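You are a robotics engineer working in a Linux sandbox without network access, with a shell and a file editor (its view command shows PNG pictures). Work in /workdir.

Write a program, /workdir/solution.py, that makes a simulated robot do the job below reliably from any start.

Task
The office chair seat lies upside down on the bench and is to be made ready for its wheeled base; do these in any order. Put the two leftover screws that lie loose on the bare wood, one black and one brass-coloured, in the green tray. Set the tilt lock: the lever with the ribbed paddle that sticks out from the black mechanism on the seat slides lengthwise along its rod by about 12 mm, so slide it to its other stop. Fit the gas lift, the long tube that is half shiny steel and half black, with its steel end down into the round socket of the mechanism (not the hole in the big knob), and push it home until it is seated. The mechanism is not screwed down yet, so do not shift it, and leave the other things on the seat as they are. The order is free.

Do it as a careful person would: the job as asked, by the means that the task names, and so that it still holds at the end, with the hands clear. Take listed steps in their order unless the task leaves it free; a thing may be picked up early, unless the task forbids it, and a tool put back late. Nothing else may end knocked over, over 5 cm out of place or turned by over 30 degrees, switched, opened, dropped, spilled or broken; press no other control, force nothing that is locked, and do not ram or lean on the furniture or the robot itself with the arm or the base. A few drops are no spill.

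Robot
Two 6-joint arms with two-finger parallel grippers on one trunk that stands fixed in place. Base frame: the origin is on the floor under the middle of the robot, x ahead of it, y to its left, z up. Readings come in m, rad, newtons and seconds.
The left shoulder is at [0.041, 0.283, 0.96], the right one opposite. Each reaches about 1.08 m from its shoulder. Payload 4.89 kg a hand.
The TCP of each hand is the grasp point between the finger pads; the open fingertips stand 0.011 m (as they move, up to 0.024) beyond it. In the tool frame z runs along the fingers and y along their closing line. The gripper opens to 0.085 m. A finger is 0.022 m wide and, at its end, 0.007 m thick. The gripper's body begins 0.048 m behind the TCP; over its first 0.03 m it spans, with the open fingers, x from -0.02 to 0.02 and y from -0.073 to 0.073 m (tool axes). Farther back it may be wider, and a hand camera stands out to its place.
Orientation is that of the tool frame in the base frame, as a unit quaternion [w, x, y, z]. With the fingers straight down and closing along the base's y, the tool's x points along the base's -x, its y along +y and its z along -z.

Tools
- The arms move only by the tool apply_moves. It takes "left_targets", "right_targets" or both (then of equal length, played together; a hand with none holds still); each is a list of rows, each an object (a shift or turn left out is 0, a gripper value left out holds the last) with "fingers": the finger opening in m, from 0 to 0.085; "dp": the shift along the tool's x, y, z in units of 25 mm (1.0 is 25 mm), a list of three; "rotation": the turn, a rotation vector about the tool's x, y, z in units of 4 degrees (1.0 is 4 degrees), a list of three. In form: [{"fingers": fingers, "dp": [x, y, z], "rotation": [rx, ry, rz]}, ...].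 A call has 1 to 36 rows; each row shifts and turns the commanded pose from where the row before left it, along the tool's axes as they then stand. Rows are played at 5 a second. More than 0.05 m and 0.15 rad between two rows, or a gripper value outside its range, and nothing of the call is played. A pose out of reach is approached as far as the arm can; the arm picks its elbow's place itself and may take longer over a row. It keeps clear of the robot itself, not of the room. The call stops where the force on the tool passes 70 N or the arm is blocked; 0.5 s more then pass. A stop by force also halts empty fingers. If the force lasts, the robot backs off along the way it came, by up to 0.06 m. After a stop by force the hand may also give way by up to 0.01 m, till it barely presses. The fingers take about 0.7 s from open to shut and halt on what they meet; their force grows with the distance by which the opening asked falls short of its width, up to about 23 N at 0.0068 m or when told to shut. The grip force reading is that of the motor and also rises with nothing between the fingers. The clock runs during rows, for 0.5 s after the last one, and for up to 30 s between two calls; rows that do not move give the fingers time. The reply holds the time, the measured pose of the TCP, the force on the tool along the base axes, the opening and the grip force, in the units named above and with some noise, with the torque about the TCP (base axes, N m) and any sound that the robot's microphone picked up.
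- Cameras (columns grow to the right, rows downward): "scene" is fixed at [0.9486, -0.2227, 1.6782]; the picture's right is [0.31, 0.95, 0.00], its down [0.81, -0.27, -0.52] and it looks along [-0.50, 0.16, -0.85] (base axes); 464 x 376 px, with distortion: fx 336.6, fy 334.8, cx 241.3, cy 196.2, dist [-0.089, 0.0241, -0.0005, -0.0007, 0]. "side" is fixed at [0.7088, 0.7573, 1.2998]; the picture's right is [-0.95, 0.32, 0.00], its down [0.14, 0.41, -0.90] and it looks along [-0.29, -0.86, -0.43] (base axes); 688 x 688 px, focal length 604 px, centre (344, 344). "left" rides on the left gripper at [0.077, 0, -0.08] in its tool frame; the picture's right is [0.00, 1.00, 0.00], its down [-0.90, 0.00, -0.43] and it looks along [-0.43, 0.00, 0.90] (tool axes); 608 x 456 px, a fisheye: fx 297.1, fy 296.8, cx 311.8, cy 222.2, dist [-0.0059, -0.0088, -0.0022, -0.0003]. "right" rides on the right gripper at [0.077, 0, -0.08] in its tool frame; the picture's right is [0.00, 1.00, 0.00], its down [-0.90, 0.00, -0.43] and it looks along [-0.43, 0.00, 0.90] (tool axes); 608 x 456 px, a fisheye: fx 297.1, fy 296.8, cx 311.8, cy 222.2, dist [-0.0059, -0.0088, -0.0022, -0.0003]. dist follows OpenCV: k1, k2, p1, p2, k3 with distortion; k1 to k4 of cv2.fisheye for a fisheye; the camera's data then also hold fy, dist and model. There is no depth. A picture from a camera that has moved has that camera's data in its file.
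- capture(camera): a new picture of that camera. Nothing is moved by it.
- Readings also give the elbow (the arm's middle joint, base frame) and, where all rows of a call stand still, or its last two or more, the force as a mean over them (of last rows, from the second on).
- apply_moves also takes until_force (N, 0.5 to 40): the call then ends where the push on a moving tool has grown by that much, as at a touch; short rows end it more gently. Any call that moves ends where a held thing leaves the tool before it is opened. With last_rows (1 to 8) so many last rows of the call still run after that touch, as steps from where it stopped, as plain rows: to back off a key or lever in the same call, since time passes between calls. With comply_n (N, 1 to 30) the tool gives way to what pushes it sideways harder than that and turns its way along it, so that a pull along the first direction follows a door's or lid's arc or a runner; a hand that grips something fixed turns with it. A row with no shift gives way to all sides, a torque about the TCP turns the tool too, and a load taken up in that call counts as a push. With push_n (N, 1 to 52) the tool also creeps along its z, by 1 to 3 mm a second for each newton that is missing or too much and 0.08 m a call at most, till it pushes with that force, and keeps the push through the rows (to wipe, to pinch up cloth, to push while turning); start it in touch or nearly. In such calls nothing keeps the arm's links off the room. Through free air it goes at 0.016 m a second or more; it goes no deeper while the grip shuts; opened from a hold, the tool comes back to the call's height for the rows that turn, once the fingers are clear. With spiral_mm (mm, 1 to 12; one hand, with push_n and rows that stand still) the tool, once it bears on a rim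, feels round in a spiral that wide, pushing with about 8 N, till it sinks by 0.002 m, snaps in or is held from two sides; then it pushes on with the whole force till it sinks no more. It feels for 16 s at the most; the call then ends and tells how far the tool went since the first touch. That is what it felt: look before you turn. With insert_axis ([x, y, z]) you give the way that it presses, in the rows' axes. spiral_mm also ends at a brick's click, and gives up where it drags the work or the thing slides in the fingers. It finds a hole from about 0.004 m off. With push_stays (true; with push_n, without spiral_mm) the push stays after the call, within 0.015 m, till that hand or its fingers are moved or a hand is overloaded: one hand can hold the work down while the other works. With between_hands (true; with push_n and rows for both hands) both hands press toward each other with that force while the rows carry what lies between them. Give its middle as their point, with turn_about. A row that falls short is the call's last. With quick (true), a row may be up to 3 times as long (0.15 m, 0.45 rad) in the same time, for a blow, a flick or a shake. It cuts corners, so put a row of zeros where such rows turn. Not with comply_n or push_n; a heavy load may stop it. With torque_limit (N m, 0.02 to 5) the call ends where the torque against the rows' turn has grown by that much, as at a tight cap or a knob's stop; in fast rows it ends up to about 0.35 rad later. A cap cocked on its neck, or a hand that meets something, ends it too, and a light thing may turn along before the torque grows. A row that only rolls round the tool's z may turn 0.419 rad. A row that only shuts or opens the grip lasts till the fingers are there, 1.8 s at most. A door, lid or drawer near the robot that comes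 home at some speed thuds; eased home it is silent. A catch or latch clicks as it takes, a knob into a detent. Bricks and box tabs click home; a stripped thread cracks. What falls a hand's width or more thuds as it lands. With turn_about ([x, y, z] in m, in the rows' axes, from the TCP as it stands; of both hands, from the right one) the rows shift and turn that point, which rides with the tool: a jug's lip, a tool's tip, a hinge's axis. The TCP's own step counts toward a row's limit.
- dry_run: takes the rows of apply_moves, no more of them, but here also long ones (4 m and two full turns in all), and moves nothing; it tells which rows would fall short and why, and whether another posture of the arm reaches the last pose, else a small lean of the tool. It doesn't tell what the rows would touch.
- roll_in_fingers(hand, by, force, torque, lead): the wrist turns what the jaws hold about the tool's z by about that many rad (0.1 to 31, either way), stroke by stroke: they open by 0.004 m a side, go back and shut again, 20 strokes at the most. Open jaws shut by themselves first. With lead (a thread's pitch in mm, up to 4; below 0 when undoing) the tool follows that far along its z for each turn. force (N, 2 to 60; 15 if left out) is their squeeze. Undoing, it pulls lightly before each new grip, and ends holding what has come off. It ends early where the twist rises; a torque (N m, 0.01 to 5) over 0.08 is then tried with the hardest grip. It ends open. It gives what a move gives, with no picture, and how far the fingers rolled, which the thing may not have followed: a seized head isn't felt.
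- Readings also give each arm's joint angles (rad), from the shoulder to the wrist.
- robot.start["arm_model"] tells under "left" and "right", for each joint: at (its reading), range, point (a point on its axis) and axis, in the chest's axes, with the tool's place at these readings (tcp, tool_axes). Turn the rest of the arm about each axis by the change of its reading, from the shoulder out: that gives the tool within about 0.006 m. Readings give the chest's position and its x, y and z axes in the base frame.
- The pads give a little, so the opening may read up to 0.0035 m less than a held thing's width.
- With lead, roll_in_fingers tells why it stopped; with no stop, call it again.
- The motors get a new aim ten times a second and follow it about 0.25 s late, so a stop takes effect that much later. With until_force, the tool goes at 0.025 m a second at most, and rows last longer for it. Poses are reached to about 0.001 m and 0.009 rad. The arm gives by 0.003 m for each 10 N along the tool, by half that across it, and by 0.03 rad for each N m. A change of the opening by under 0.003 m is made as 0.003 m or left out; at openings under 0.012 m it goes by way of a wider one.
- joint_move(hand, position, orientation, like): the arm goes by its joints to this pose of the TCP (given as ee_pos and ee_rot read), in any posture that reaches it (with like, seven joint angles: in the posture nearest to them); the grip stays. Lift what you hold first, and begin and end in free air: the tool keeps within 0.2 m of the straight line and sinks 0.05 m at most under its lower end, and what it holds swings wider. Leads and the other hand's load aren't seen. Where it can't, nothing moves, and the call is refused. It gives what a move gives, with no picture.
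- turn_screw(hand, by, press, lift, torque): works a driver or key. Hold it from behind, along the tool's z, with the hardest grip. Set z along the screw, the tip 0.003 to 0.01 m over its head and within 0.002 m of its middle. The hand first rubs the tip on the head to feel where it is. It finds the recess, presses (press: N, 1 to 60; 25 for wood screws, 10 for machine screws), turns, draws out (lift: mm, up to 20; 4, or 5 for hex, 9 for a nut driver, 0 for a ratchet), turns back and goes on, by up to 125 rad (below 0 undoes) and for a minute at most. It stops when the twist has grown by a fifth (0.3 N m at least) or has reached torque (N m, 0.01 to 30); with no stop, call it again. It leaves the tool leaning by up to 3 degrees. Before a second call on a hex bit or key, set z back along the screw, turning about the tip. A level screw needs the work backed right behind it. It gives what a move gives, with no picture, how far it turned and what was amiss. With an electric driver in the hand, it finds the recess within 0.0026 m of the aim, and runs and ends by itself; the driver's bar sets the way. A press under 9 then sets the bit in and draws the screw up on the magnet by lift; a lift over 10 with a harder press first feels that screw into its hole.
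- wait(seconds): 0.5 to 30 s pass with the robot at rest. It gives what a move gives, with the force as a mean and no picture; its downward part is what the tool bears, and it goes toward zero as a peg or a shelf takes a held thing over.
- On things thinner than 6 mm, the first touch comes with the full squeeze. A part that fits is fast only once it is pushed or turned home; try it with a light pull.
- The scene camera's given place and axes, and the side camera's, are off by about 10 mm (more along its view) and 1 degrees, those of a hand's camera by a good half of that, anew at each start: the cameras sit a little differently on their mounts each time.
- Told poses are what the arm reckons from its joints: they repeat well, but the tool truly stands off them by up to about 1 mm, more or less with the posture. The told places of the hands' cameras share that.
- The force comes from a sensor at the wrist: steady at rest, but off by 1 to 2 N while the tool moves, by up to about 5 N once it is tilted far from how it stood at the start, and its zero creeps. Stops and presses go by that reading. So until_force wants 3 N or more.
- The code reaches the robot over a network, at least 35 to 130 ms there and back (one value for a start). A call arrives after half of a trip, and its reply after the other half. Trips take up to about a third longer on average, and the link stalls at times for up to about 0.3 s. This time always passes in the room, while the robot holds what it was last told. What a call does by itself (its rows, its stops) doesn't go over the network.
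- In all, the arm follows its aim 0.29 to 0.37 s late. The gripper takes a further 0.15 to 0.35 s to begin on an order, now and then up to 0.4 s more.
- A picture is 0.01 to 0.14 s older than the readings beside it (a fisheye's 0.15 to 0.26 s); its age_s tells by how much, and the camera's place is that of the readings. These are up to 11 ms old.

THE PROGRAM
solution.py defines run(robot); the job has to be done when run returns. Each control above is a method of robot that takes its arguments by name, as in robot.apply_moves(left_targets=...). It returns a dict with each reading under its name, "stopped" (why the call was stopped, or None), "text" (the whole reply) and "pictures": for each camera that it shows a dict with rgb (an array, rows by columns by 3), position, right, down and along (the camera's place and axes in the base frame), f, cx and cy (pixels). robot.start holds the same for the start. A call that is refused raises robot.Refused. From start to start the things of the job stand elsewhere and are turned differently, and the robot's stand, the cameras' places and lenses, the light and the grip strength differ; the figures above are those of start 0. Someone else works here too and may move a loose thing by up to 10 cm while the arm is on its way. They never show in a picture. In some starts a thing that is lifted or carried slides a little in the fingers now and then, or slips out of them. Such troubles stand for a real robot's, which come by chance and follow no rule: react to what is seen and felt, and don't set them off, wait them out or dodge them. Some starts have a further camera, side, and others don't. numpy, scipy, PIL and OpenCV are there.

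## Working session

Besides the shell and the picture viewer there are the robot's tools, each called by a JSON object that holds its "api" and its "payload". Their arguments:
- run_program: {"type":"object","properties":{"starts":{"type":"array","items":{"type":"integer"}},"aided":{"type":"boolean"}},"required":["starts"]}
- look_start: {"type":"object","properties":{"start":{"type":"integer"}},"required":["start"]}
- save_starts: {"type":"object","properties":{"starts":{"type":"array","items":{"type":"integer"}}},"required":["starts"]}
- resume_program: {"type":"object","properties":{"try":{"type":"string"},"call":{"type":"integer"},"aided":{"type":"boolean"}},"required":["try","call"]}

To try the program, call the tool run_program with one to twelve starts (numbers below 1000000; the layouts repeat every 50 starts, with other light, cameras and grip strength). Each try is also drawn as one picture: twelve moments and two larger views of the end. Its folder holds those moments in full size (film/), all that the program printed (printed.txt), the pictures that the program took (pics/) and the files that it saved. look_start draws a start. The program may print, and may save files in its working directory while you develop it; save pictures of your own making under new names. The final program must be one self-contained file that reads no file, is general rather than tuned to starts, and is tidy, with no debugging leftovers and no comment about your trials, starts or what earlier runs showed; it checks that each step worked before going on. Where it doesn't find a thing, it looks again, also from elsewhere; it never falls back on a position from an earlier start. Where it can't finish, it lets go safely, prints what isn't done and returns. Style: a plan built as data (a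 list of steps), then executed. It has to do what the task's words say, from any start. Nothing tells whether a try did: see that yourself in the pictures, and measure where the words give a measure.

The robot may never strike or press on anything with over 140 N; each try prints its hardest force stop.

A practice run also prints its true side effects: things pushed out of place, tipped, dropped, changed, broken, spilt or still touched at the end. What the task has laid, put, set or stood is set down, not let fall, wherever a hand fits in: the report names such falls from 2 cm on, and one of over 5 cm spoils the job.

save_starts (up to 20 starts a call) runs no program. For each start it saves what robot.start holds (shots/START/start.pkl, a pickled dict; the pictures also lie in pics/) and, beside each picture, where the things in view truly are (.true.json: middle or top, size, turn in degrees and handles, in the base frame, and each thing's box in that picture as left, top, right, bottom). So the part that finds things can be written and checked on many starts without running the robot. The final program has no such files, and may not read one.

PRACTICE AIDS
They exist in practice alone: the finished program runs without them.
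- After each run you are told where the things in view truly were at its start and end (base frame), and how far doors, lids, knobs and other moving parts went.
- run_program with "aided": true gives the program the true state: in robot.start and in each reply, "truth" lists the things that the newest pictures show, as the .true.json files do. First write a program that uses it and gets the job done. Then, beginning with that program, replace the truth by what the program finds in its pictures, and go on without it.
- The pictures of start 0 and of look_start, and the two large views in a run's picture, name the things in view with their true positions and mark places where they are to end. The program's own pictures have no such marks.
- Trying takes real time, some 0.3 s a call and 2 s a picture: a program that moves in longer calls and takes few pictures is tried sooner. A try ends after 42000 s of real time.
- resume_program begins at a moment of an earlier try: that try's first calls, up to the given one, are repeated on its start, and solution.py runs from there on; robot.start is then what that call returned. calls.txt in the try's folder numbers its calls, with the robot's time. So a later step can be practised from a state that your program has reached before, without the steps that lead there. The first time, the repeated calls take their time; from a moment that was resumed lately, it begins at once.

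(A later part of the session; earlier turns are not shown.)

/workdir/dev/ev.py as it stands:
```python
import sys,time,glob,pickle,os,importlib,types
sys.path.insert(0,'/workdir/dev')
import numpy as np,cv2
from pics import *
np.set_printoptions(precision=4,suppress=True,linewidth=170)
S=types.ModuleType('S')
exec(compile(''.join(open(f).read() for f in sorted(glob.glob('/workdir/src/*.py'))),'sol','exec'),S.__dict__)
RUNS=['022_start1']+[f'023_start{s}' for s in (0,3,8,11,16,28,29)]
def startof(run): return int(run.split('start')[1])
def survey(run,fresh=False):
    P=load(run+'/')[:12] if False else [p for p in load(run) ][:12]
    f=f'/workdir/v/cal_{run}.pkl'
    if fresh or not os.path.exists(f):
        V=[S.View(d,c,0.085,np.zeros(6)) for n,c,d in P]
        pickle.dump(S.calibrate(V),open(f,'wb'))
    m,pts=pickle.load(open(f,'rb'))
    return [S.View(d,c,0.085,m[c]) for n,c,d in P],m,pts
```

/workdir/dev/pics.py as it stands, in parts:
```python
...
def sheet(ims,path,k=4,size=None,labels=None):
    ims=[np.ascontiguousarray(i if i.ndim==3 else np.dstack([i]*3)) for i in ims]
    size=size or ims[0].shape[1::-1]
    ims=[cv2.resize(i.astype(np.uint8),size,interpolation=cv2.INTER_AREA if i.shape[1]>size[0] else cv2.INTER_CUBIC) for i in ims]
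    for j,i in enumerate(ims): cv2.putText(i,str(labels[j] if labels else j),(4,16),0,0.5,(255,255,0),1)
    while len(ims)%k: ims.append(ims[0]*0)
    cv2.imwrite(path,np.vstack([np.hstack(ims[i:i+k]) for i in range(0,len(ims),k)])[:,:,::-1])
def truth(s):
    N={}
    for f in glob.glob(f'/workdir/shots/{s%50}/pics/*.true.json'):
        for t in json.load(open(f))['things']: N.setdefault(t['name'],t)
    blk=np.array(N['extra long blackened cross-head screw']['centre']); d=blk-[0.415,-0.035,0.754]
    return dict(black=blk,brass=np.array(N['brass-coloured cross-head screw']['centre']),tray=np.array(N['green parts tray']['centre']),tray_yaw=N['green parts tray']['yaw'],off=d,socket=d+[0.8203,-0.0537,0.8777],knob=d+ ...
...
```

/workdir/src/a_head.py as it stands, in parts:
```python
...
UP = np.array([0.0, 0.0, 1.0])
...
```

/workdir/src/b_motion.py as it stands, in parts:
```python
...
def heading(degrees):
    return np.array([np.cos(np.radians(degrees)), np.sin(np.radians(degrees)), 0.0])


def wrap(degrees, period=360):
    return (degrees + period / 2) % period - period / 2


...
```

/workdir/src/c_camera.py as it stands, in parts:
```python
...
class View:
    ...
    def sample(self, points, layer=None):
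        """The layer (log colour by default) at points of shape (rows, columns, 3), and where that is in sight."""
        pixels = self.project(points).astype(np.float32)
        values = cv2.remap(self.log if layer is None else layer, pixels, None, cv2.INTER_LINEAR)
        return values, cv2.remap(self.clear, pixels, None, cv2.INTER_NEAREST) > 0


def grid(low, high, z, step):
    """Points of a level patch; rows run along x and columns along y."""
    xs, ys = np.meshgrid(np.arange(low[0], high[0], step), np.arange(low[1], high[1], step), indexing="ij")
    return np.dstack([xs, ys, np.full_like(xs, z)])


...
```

View /workdir/v/a.png

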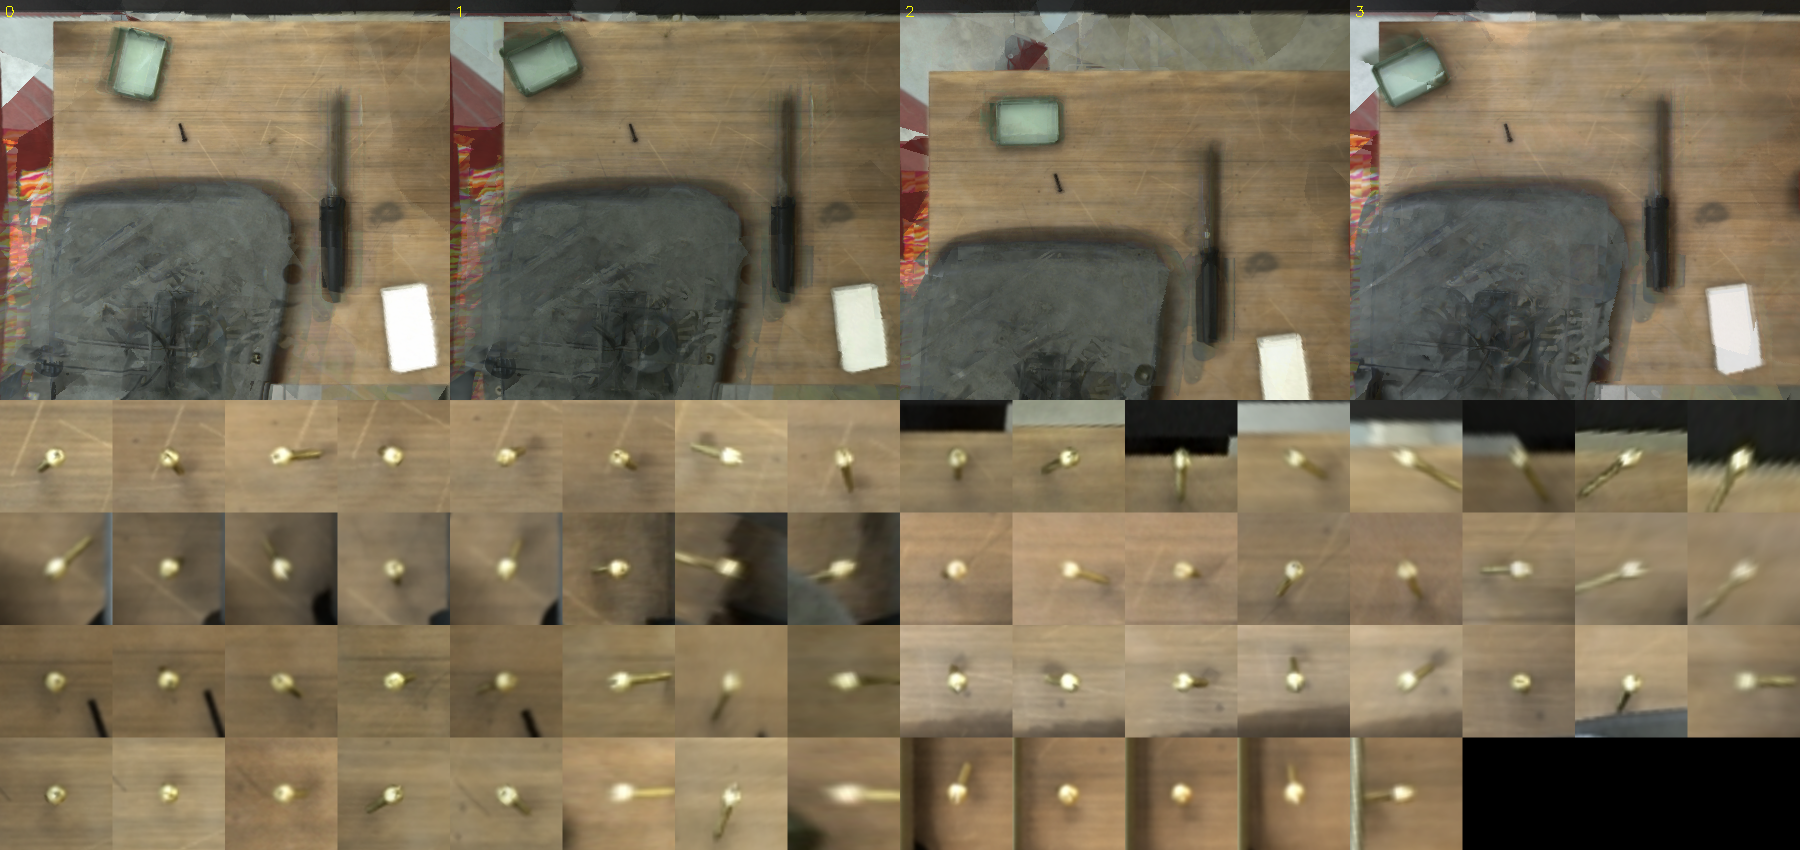

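```bash
cd /workdir && cat > src/d_find.py <<'E'
# ---------------------------------------------------------------- finding things

TRAY_LENGTH, TRAY_WIDTH, TRAY_HEIGHT = 0.13, 0.09, 0.025
STEEL_LENGTH, STEEL_RADIUS = 0.203, 0.014
SLEEVE_LENGTH, SLEEVE_RADIUS = 0.174, 0.025
SCREW_LENGTH = {"black": 0.039, "brass": 0.029}

Thing = namedtuple("Thing", "at angle score")
Screw = namedtuple("Screw", "at angle upright score")


def ramp(values, zero, one):
    return np.clip((values - zero) / (one - zero), 0, 1).astype(np.float32)


def bench_level(points):
    """The height at which most texture points lie, below the shoulders."""
    heights = points[(points[:, 2] > 0.5) & (points[:, 2] < 1.0), 2]
    counts, edges = np.histogram(heights, np.arange(0.5, 1.0, 0.004))
    peak = edges[counts.argmax()] + 0.002
    return np.median(heights[abs(heights - peak) < 0.006])


def wood_colour(views, bench_points):
    samples = [view.sample(bench_points[None]) for view in views]
    colours = np.vstack([colour[seen] for colour, seen in samples])
    colours = colours[colours[:, 0] - colours[:, 2] > np.percentile(colours[:, 0] - colours[:, 2], 30)]
    return np.median(colours - colours[:, 1:2], axis=0)


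def classify(view, wood):
    """Give the view its layers: how much each pixel looks like bare wood, like the tray, and how light it is."""
    red, green, blue = cv2.split(cv2.GaussianBlur(view.log, (0, 0), 1.0) - wood.astype(np.float32))
    warmth, greenness = red - blue, green - (red + blue) / 2
    view.wood = ramp(warmth, -0.3, -0.14) * ramp(warmth, 0.45, 0.3) * ramp(abs(greenness), 0.16, 0.1)
    plain = (view.wood > 0.9) & (view.clear > 0)
    view.light = green - np.median(green[plain] if plain.any() else green)
    view.green = ramp(green - red, 0.2, 0.27) * ramp(greenness, 0.0, 0.035) * ramp(view.light, -1.0, -0.7)


def sharpness(view, points):
    ray = view.place - points
    return (ray[..., 2] / (ray ** 2).sum(-1)) ** 2


def fuse(views, points, layer):
    """The mean of a layer over the views, the sharper ones counting more; and where any of them sees."""
    total, weight = np.zeros((2,) + points.shape[:2])
    for view in views:
        values, seen = view.sample(points, getattr(view, layer))
        total += values * seen * sharpness(view, points)
        weight += seen * sharpness(view, points)
    return total / np.maximum(weight, 1e-9), weight > 0


def fit_shape(evidence, points, boxes, angles, band=0.012):
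    """Where a shape made of boxes (from, to, half width) best covers the evidence (-1 to 1) and has none around it."""
    step = points[1, 0, 0] - points[0, 0, 0]
    half = int((np.abs(boxes).max() + 2 * band) * 1.1 / step) + 12
    xs, ys = np.mgrid[-half:half + 1, -half:half + 1] * step
    best = Thing(None, 0.0, -1.0)
    for angle in angles:
        c, s, _ = heading(angle)
        along, across = c * xs + s * ys, abs(c * ys - s * xs)
        outside = np.min([np.maximum(np.maximum(a - along, along - b), across - w) for a, b, w in boxes], axis=0)
        inner = ramp(outside, step / 2, -step / 2)
        outer = ramp(outside, band + step, band) - inner
        kernel = (inner / inner.sum() - outer / outer.sum()) / 2
        score = cv2.filter2D(evidence.astype(np.float32), -1, kernel, borderType=cv2.BORDER_CONSTANT)
        peak = np.unravel_index(score.argmax(), score.shape)
        if score[peak] > best.score:
            best = Thing(points[peak], angle, score[peak])
    return best


def find_shape(views, region, z, evidence, boxes, period):
    points = grid(*region, z, 0.004)
    rough = fit_shape(evidence(views, points), points, boxes, np.arange(0, period, 5.0))
    reach = np.abs(boxes).max() + 0.05
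    points = grid(rough.at - reach, rough.at + reach, z, 0.0015)
    return fit_shape(evidence(views, points), points, boxes, rough.angle + np.arange(-4, 4.1, 0.8))


def tray_evidence(views, points):
    green, seen = fuse(views, points, "green")
    return (2 * ramp(green, 0.15, 0.6) - 1) * seen


def lift_evidence(views, points):
    wood, seen = fuse(views, points, "wood")
    return (1 - 2 * wood) * seen


def find_tray(views, region, bench):
    """The middle of the tray's rim and the bearing of its long side."""
    boxes = [(-TRAY_LENGTH / 2, TRAY_LENGTH / 2, TRAY_WIDTH / 2)]
    return find_shape(views, region, bench + TRAY_HEIGHT, tray_evidence, boxes, 180)


def find_lift(views, region, bench):
    """The point of the lying gas lift's axis where its sleeve begins, and the bearing from steel to sleeve."""
    boxes = [(-STEEL_LENGTH, 0, STEEL_RADIUS), (0, SLEEVE_LENGTH, SLEEVE_RADIUS)]
    return find_shape(views, region, bench + SLEEVE_RADIUS, lift_evidence, boxes, 360)


E
cd dev && cat >> ev.py <<'E'
def ready(run):
    V,m,pts=survey(run); b=S.bench_level(pts); bp=pts[abs(pts[:,2]-b)<0.003]
    W={h:S.wood_colour([v for v in V if v.hand==h],bp) for h in S.HANDS}
    for v in V: S.classify(v,W[v.hand])
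    return V,m,b,W
REG=(np.array([0.17,-0.45]),np.array([1.0,0.55]))
E
python3 - <<'E'
from ev import *
ims=[]
for run in RUNS:
    V,m,b,W=ready(run); T=truth(startof(run)); t=time.time()
    tr=S.find_tray(V,REG,b); li=S.find_lift(V,REG,b)
    print(run,round(b,4),'tray',np.round((tr.at-T['tray'])[:2]*1e3,1),round(S.wrap(tr.angle-T['tray_yaw'],180),1),round(tr.score,2),'lift',np.round((li.at-T['shoulder'])[:2]*1e3,1),round(S.wrap(li.angle),1),round(li.score,2),round(time.time()-t,1))
    G=S.grid(*REG,b+0.025,0.003)
    ims.append(np.dstack([S.fuse(V,G,'wood')[0]*255,S.fuse(V,G,'green')[0]*255,0*G[...,0]]))
sheet(ims,'../v/a.png',4,(400,332))
E
```

```text
022_start1 0.7497 tray [2.  0.5] -0.4 0.92 lift [-1.  -3.5] 0.0 0.69 0.5
023_start0 0.7501 tray [2.5 1. ] 0.0 0.93 lift [-1.  -3.5] 0.0 0.67 0.5
023_start3 0.7501 tray [1.  1.5] 0.6 0.93 lift [ 2. -3.] 0.0 0.68 0.5
023_start8 0.7502 tray [1.5 2. ] 0.8 0.85 lift [ 1.5 -3. ] 0.0 0.63 0.5
023_start11 0.7497 tray [2. 0.] -0.4 0.89 lift [ 1. -3.] 0.0 0.67 0.5
023_start16 0.7502 tray [0.5 1.5] -0.4 0.88 lift [ 0. -1.] 0.8 0.67 0.5
023_start28 0.749 tray [-0.5  0.5] -0.4 0.82 lift [12.5 -1.5] 0.8 0.67 0.5
023_start29 0.7486 tray [-0.5  0. ] -0.6 0.92 lift [ 1.5 -2. ] 0.0 0.65 0.5
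```

View /workdir/v/a.png

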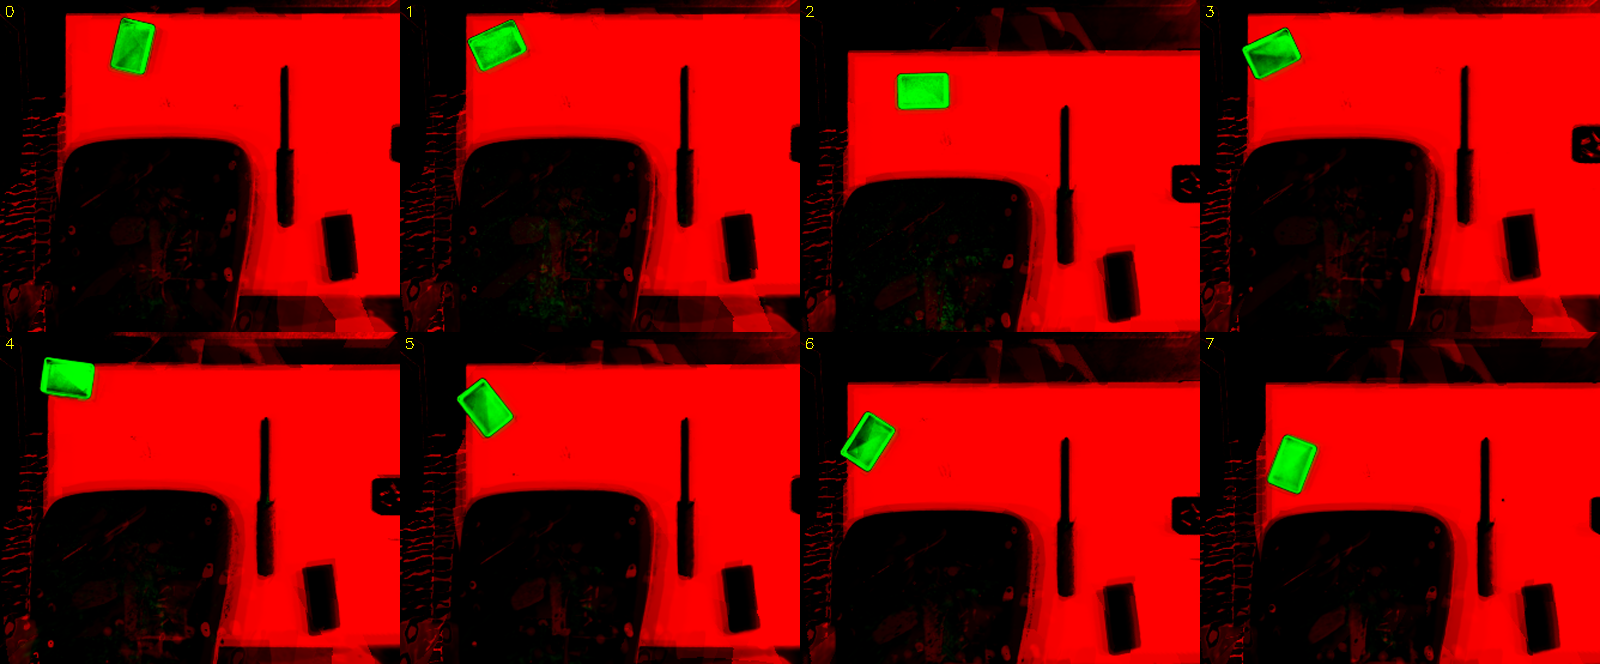

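```bash
cd /workdir/dev && python3 - <<'E'
from ev import *
ims=[]
for run in (RUNS[1],RUNS[6]):
    V,m,b,W=ready(run); T=truth(startof(run))
    G=S.grid(T['shoulder']-[0.23,0.045,0],T['shoulder']+[0.22,0.045,0],0.775,0.0005)
    for i in (0,2,10):
        c,ok=V[i].sample(G); im=np.clip((np.exp(c)-6)*1.2,0,255).astype(np.uint8).transpose(1,0,2).copy()
        for x in (-0.203,0,0.174): cv2.line(im,(int((x+.23)/.0005),0),(int((x+.23)/.0005),25),(255,0,0))
        for y in (-.025,.025):
            for x in (0.01,0.09,0.17): cv2.circle(im,(int((x+.23)/.0005),int((y+.045)/.0005)),1,(255,0,0),-1)
        for y in (-.014,.014):
            for x in (-0.01,-0.1,-0.17,-0.2): cv2.circle(im,(int((x+.23)/.0005),int((y+.045)/.0005)),1,(255,0,0),-1)
        ims.append(im[:180,:900])
    v=V[0]
    for x in (0.03,0.15): print(np.round(v.sample(S.grid(T['shoulder']+[x,-0.036,0],T['shoulder']+[x+.001,0.036,0],0.775,0.003),v.light)[0][0],1))
sheet([ims[i] for i in (0,3,1,4,2,5)],'../v/a.png',2)
E
```

```text
[ 0.1  0.   0.  -0.1 -0.8 -1.2 -1.1 -1.  -0.8 -0.6 -0.5 -0.5 -0.8 -1.  -1.  -1.1 -1.2 -1.3 -1.4 -1.3 -0.8 -0.7 -0.6 -0.4]
[ 0.1  0.1  0.1  0.  -0.6 -1.  -1.  -1.  -0.9 -0.7 -0.6 -0.6 -0.8 -0.9 -1.  -1.1 -1.1 -1.2 -1.2 -0.9 -0.5 -0.5 -0.4 -0.4]
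[ 0.1  0.1  0.1  0.  -0.6 -1.  -1.  -1.  -0.9 -0.8 -0.8 -0.9 -1.  -1.  -1.1 -1.1 -1.2 -1.3 -1.3 -1.1 -0.7 -0.7 -0.7 -0.6]
[ 0.1  0.1  0.1  0.  -0.4 -0.8 -0.9 -0.9 -0.9 -0.8 -0.8 -0.9 -0.9 -1.  -1.  -1.1 -1.1 -1.2 -1.  -0.7 -0.6 -0.6 -0.6 -0.5]
```

View /workdir/v/a.png

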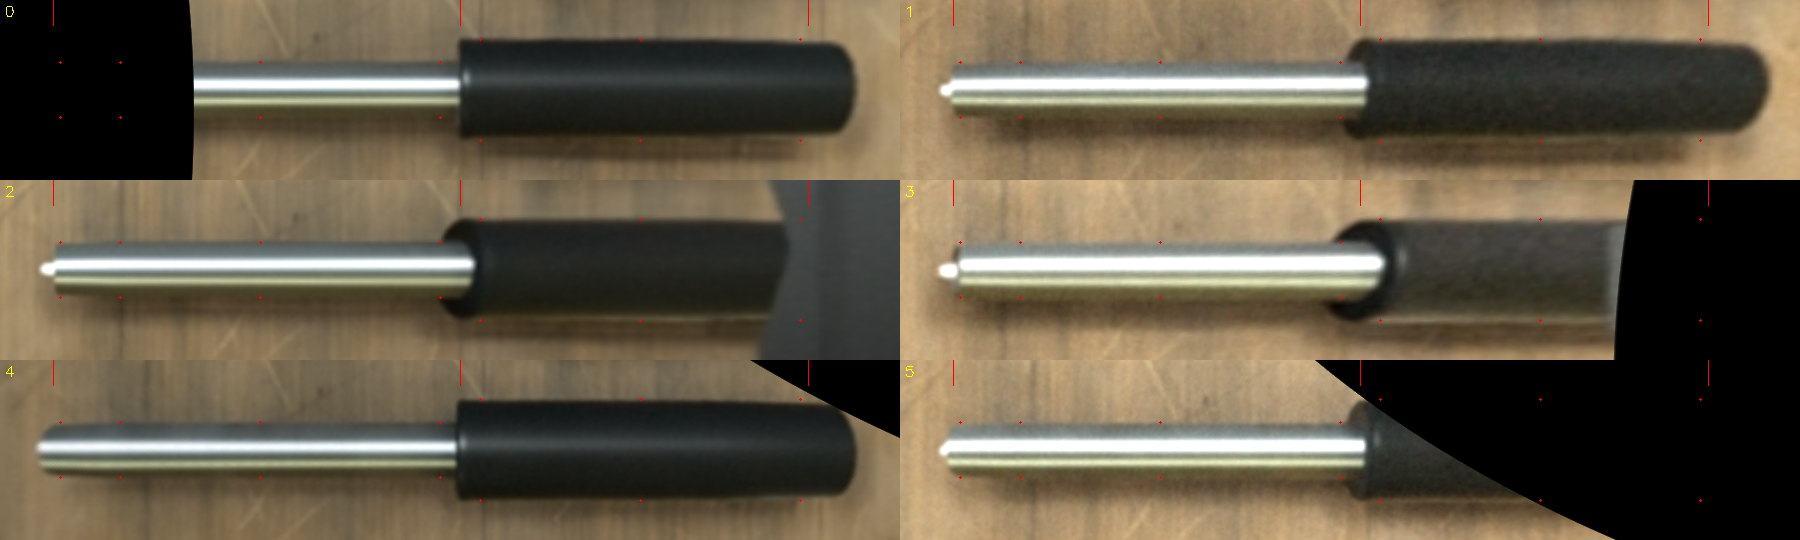

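```bash
cd /workdir && python3 - <<'E'
s=open('src/d_find.py').read()
s=s.replace("SLEEVE_LENGTH, SLEEVE_RADIUS = 0.174, 0.025","SLEEVE_LENGTH, SLEEVE_RADIUS = 0.188, 0.025")
s=s.replace('''    green, seen = fuse(views, points, "green")
    return (2 * ramp(green, 0.15, 0.6) - 1) * seen
''','''    return ramp(fuse(views, points, "green")[0], 0.1, 0.6) - fuse(views, points, "wood")[0]
''')
s=s.replace('''    return (1 - 2 * wood) * seen
''','''    return (1 - 2 * wood * ramp(fuse(views, points, "light")[0], -1.0, -0.7)) * seen
''')
s=s.replace('''    return find_shape(views, region, bench + SLEEVE_RADIUS, lift_evidence, boxes, 360)
''','''    lift = find_shape(views, region, bench + SLEEVE_RADIUS, lift_evidence, boxes, 360)
    axis, side = heading(lift.angle), heading(lift.angle + 90)
    along, across = np.arange(-0.03, 0.03, 0.0005), np.arange(-0.012, 0.012, 0.001)
    top = lift.at + UP * STEEL_RADIUS + along[:, None, None] * axis + across[:, None] * side
    shine = fuse(views, top, "light")[0].max(axis=1)
    return lift._replace(at=lift.at + axis * along[np.argmax(shine[:-8] - shine[8:]) + 4])


def local_median(patch, size):
    coarse = np.clip(patch * 48, 0, 255).astype(np.uint8)
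    return cv2.GaussianBlur(cv2.medianBlur(coarse, size // 2 * 2 + 1).astype(np.float32) + 0.5, (0, 0), 1.5) / 48


def specks(views, points, on_wood):
    """How much darker, brighter and yellower than its surroundings each point looks, over the views."""
    step = points[1, 0, 0] - points[0, 0, 0]
    size = int(0.026 / step)
    marks, weight, offered = np.zeros((3,) + points.shape[:2]), *np.zeros((2,) + points.shape[:2])
    for view in views:
        colour, seen = view.sample(points)
        if not seen.any():
            continue
        colour = cv2.GaussianBlur(colour, (0, 0), 0.0008 / step)
        red, green, blue = cv2.split(colour)
        light = green - local_median(green, size)
        tint = 4 * (green - 0.3 * red - 0.7 * blue) + 2.5
        own = seen * sharpness(view, points)
        offered += own
        if on_wood:
            own = own * ramp(cv2.blur(view.sample(points, view.wood)[0], (size, size)), 0.55, 0.75)
        marks += own * np.array([ramp(light, -0.3, -0.8), ramp(light, 0.1, 0.35), ramp(tint - local_median(tint, size), 0.1, 0.35)])
        weight += own
    return marks / np.maximum(weight, 1e-9) * ramp(weight / np.maximum(offered, 1e-9), 0.15, 0.35)


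def find_screw(views, region, floor, kind, step, allowed, on_wood=True):
    """The best match for that screw, lying or standing on its tip, at the points that allowed() lets through."""
    half = SCREW_LENGTH[kind] / 2
    found = []
    for upright in (False, True):
        points = grid(*region, floor + (2 * half - 0.003 if upright else 0.005), step)
        dark, bright, yellow = specks(views, points, on_wood)
        evidence = dark if kind == "black" else bright if upright else np.maximum(bright, yellow)
        boxes, angles = ([(-0.0045, 0.0045, 0.0045)], [0]) if upright else ([(-half, half, 0.003)], np.arange(0, 180, 6.0))
        fit = fit_shape(2 * evidence * allowed(points), points, boxes, angles, band=0.007)
        found.append(Screw(fit.at, fit.angle, upright, fit.score))
    return found


def off_lift(points, lift, margin):
    """Whether the points lie beside the lying gas lift and its release pin."""
    offset = points - lift.at
    along, across = offset @ heading(lift.angle), abs(offset @ heading(lift.angle + 90))
    radius = np.where(along > 0, SLEEVE_RADIUS, STEEL_RADIUS)
    return np.maximum(np.maximum(-STEEL_LENGTH - 0.009 - along, along - SLEEVE_LENGTH), across - radius) > margin
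''')
open('src/d_find.py','w').write(s)
E
cd dev; python3 - <<'E'
from ev import *
ims=[]
R2=(np.array([0.17,-0.45]),np.array([0.82,0.5]))
for run in RUNS:
    V,m,b,W=ready(run); T=truth(startof(run)); t=time.time()
    tr=S.find_tray(V,REG,b); li=S.find_lift(V,REG,b)
    print(run,'tray',np.round((tr.at-T['tray'])[:2]*1e3,1),round(S.wrap(tr.angle-T['tray_yaw'],180),1),round(tr.score,2),'lift',np.round((li.at-T['shoulder'])[:2]*1e3,1),round(S.wrap(li.angle),1),round(li.score,2))
    for k in ('black','brass'):
        ok=lambda p:S.off_lift(p,li,0.008)
        F=S.find_screw(V,R2,b,k,0.0015,ok)
        F2=S.find_screw(V,R2,b,k,0.0015,lambda p:ok(p)&(np.linalg.norm((p-T[k])[...,:2],axis=-1)>0.03))
        print('   ',k,[(np.round((f.at-T[k])[:2]*1e3).tolist(),float(f.angle),round(float(f.score),2)) for f in F],'rivals',[(np.round(f.at[:2],2).tolist(),round(float(f.score),2)) for f in F2])
    ims.append(S.specks(V,S.grid(*R2,b+0.026,0.0015),True).transpose(1,2,0)*255)
print(time.time()-t)
sheet(ims[:6],'../v/a.png',3)
E
```

```text
022_start1 tray [ 2. -1.] -0.4 0.85 lift [-2. -1.] 0.8 0.78
    black [([1.0, 1.0], 18.0, 0.78), ([-207.0, 89.0], 0.0, 0.39)] rivals [([0.19, 0.04], 0.39), ([0.21, 0.05], 0.39)]
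    brass [([-241.0, -101.0], 90.0, 0.54), ([0.0, -1.0], 0.0, 0.7)] rivals [([0.19, 0.04], 0.54), ([0.6, -0.3], 0.24)]
023_start0 tray [2.5 1. ] -0.8 0.85 lift [-1.5 -1. ] 0.8 0.77
    black [([1.0, 1.0], 18.0, 0.76), ([-207.0, 89.0], 0.0, 0.42)] rivals [([0.19, 0.17], 0.3), ([0.21, 0.05], 0.42)]
    brass [([-28.0, 4.0], 96.0, 0.51), ([2.0, 1.0], 0.0, 0.63)] rivals [([0.62, -0.3], 0.5), ([0.71, 0.13], 0.43)]
023_start3 tray [1. 0.] 0.6 0.89 lift [-1.5 -1.5] 0.8 0.77
    black [([0.0, 1.0], 18.0, 0.75), ([0.0, -5.0], 0.0, 0.15)] rivals [([0.29, 0.03], 0.11), ([0.62, 0.24], 0.14)]
    brass [([178.0, -35.0], 174.0, 0.3), ([-0.0, -1.0], 0.0, 0.8)] rivals [([0.79, 0.13], 0.3), ([0.76, 0.25], 0.17)]
023_start8 tray [1.5 2. ] 0.8 0.78 lift [-1.5 -1.5] 0.8 0.75
    black [([1.0, 1.0], 18.0, 0.74), ([-209.0, 136.0], 0.0, 0.43)] rivals [([0.19, 0.04], 0.31), ([0.21, 0.05], 0.43)]
    brass [([-148.0, -100.0], 84.0, 0.46), ([1.0, 0.0], 0.0, 0.74)] rivals [([0.19, 0.04], 0.46), ([0.71, 0.38], 0.2)]
023_start11 tray [2.  1.5] -0.4 0.61 lift [-1.5 -1.5] 0.8 0.8
    black [([1.0, 1.0], 18.0, 0.71), ([-203.0, 352.0], 0.0, 0.19)] rivals [([0.24, 0.04], 0.15), ([0.26, 0.27], 0.19)]
    brass [([-191.0, 159.0], 96.0, 0.43), ([-0.0, 0.0], 0.0, 0.8)] rivals [([0.24, 0.04], 0.43), ([0.77, 0.07], 0.48)]
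023_start16 tray [0.5 1.5] -0.4 0.77 lift [-1.5 -1. ] 0.8 0.77
    black [([1.0, 1.0], 18.0, 0.73), ([167.0, -274.0], 0.0, 0.27)] rivals [([0.24, 0.25], 0.16), ([0.63, -0.31], 0.27)]
    brass [([132.0, -138.0], 6.0, 0.64), ([-0.0, 1.0], 0.0, 0.67)] rivals [([0.66, -0.3], 0.64), ([0.77, 0.13], 0.34)]
023_start28 tray [-0.5  0.5] 0.4 0.76 lift [-1.5 -1.5] 0.8 0.77
    black [([2.0, 1.0], 18.0, 0.74), ([0.0, -5.0], 0.0, 0.17)] rivals [([0.29, 0.03], 0.12), ([0.64, 0.24], 0.12)]
    brass [([1.0, -1.0], 96.0, 0.27), ([-1.0, 0.0], 0.0, 0.67)] rivals [([0.75, 0.13], 0.27), ([0.81, 0.31], 0.14)]
023_start29 tray [1. 0.] 0.2 0.84 lift [-0.5 -1. ] 0.8 0.79
    black [([2.0, 1.0], 18.0, 0.69), ([134.0, -272.0], 0.0, 0.36)] rivals [([0.68, -0.3], 0.24), ([0.65, -0.31], 0.36)]
    brass [([83.0, -613.0], 6.0, 0.7), ([-1.0, 0.0], 0.0, 0.83)] rivals [([0.67, -0.3], 0.7), ([0.66, -0.29], 0.35)]
5.222463607788086
```

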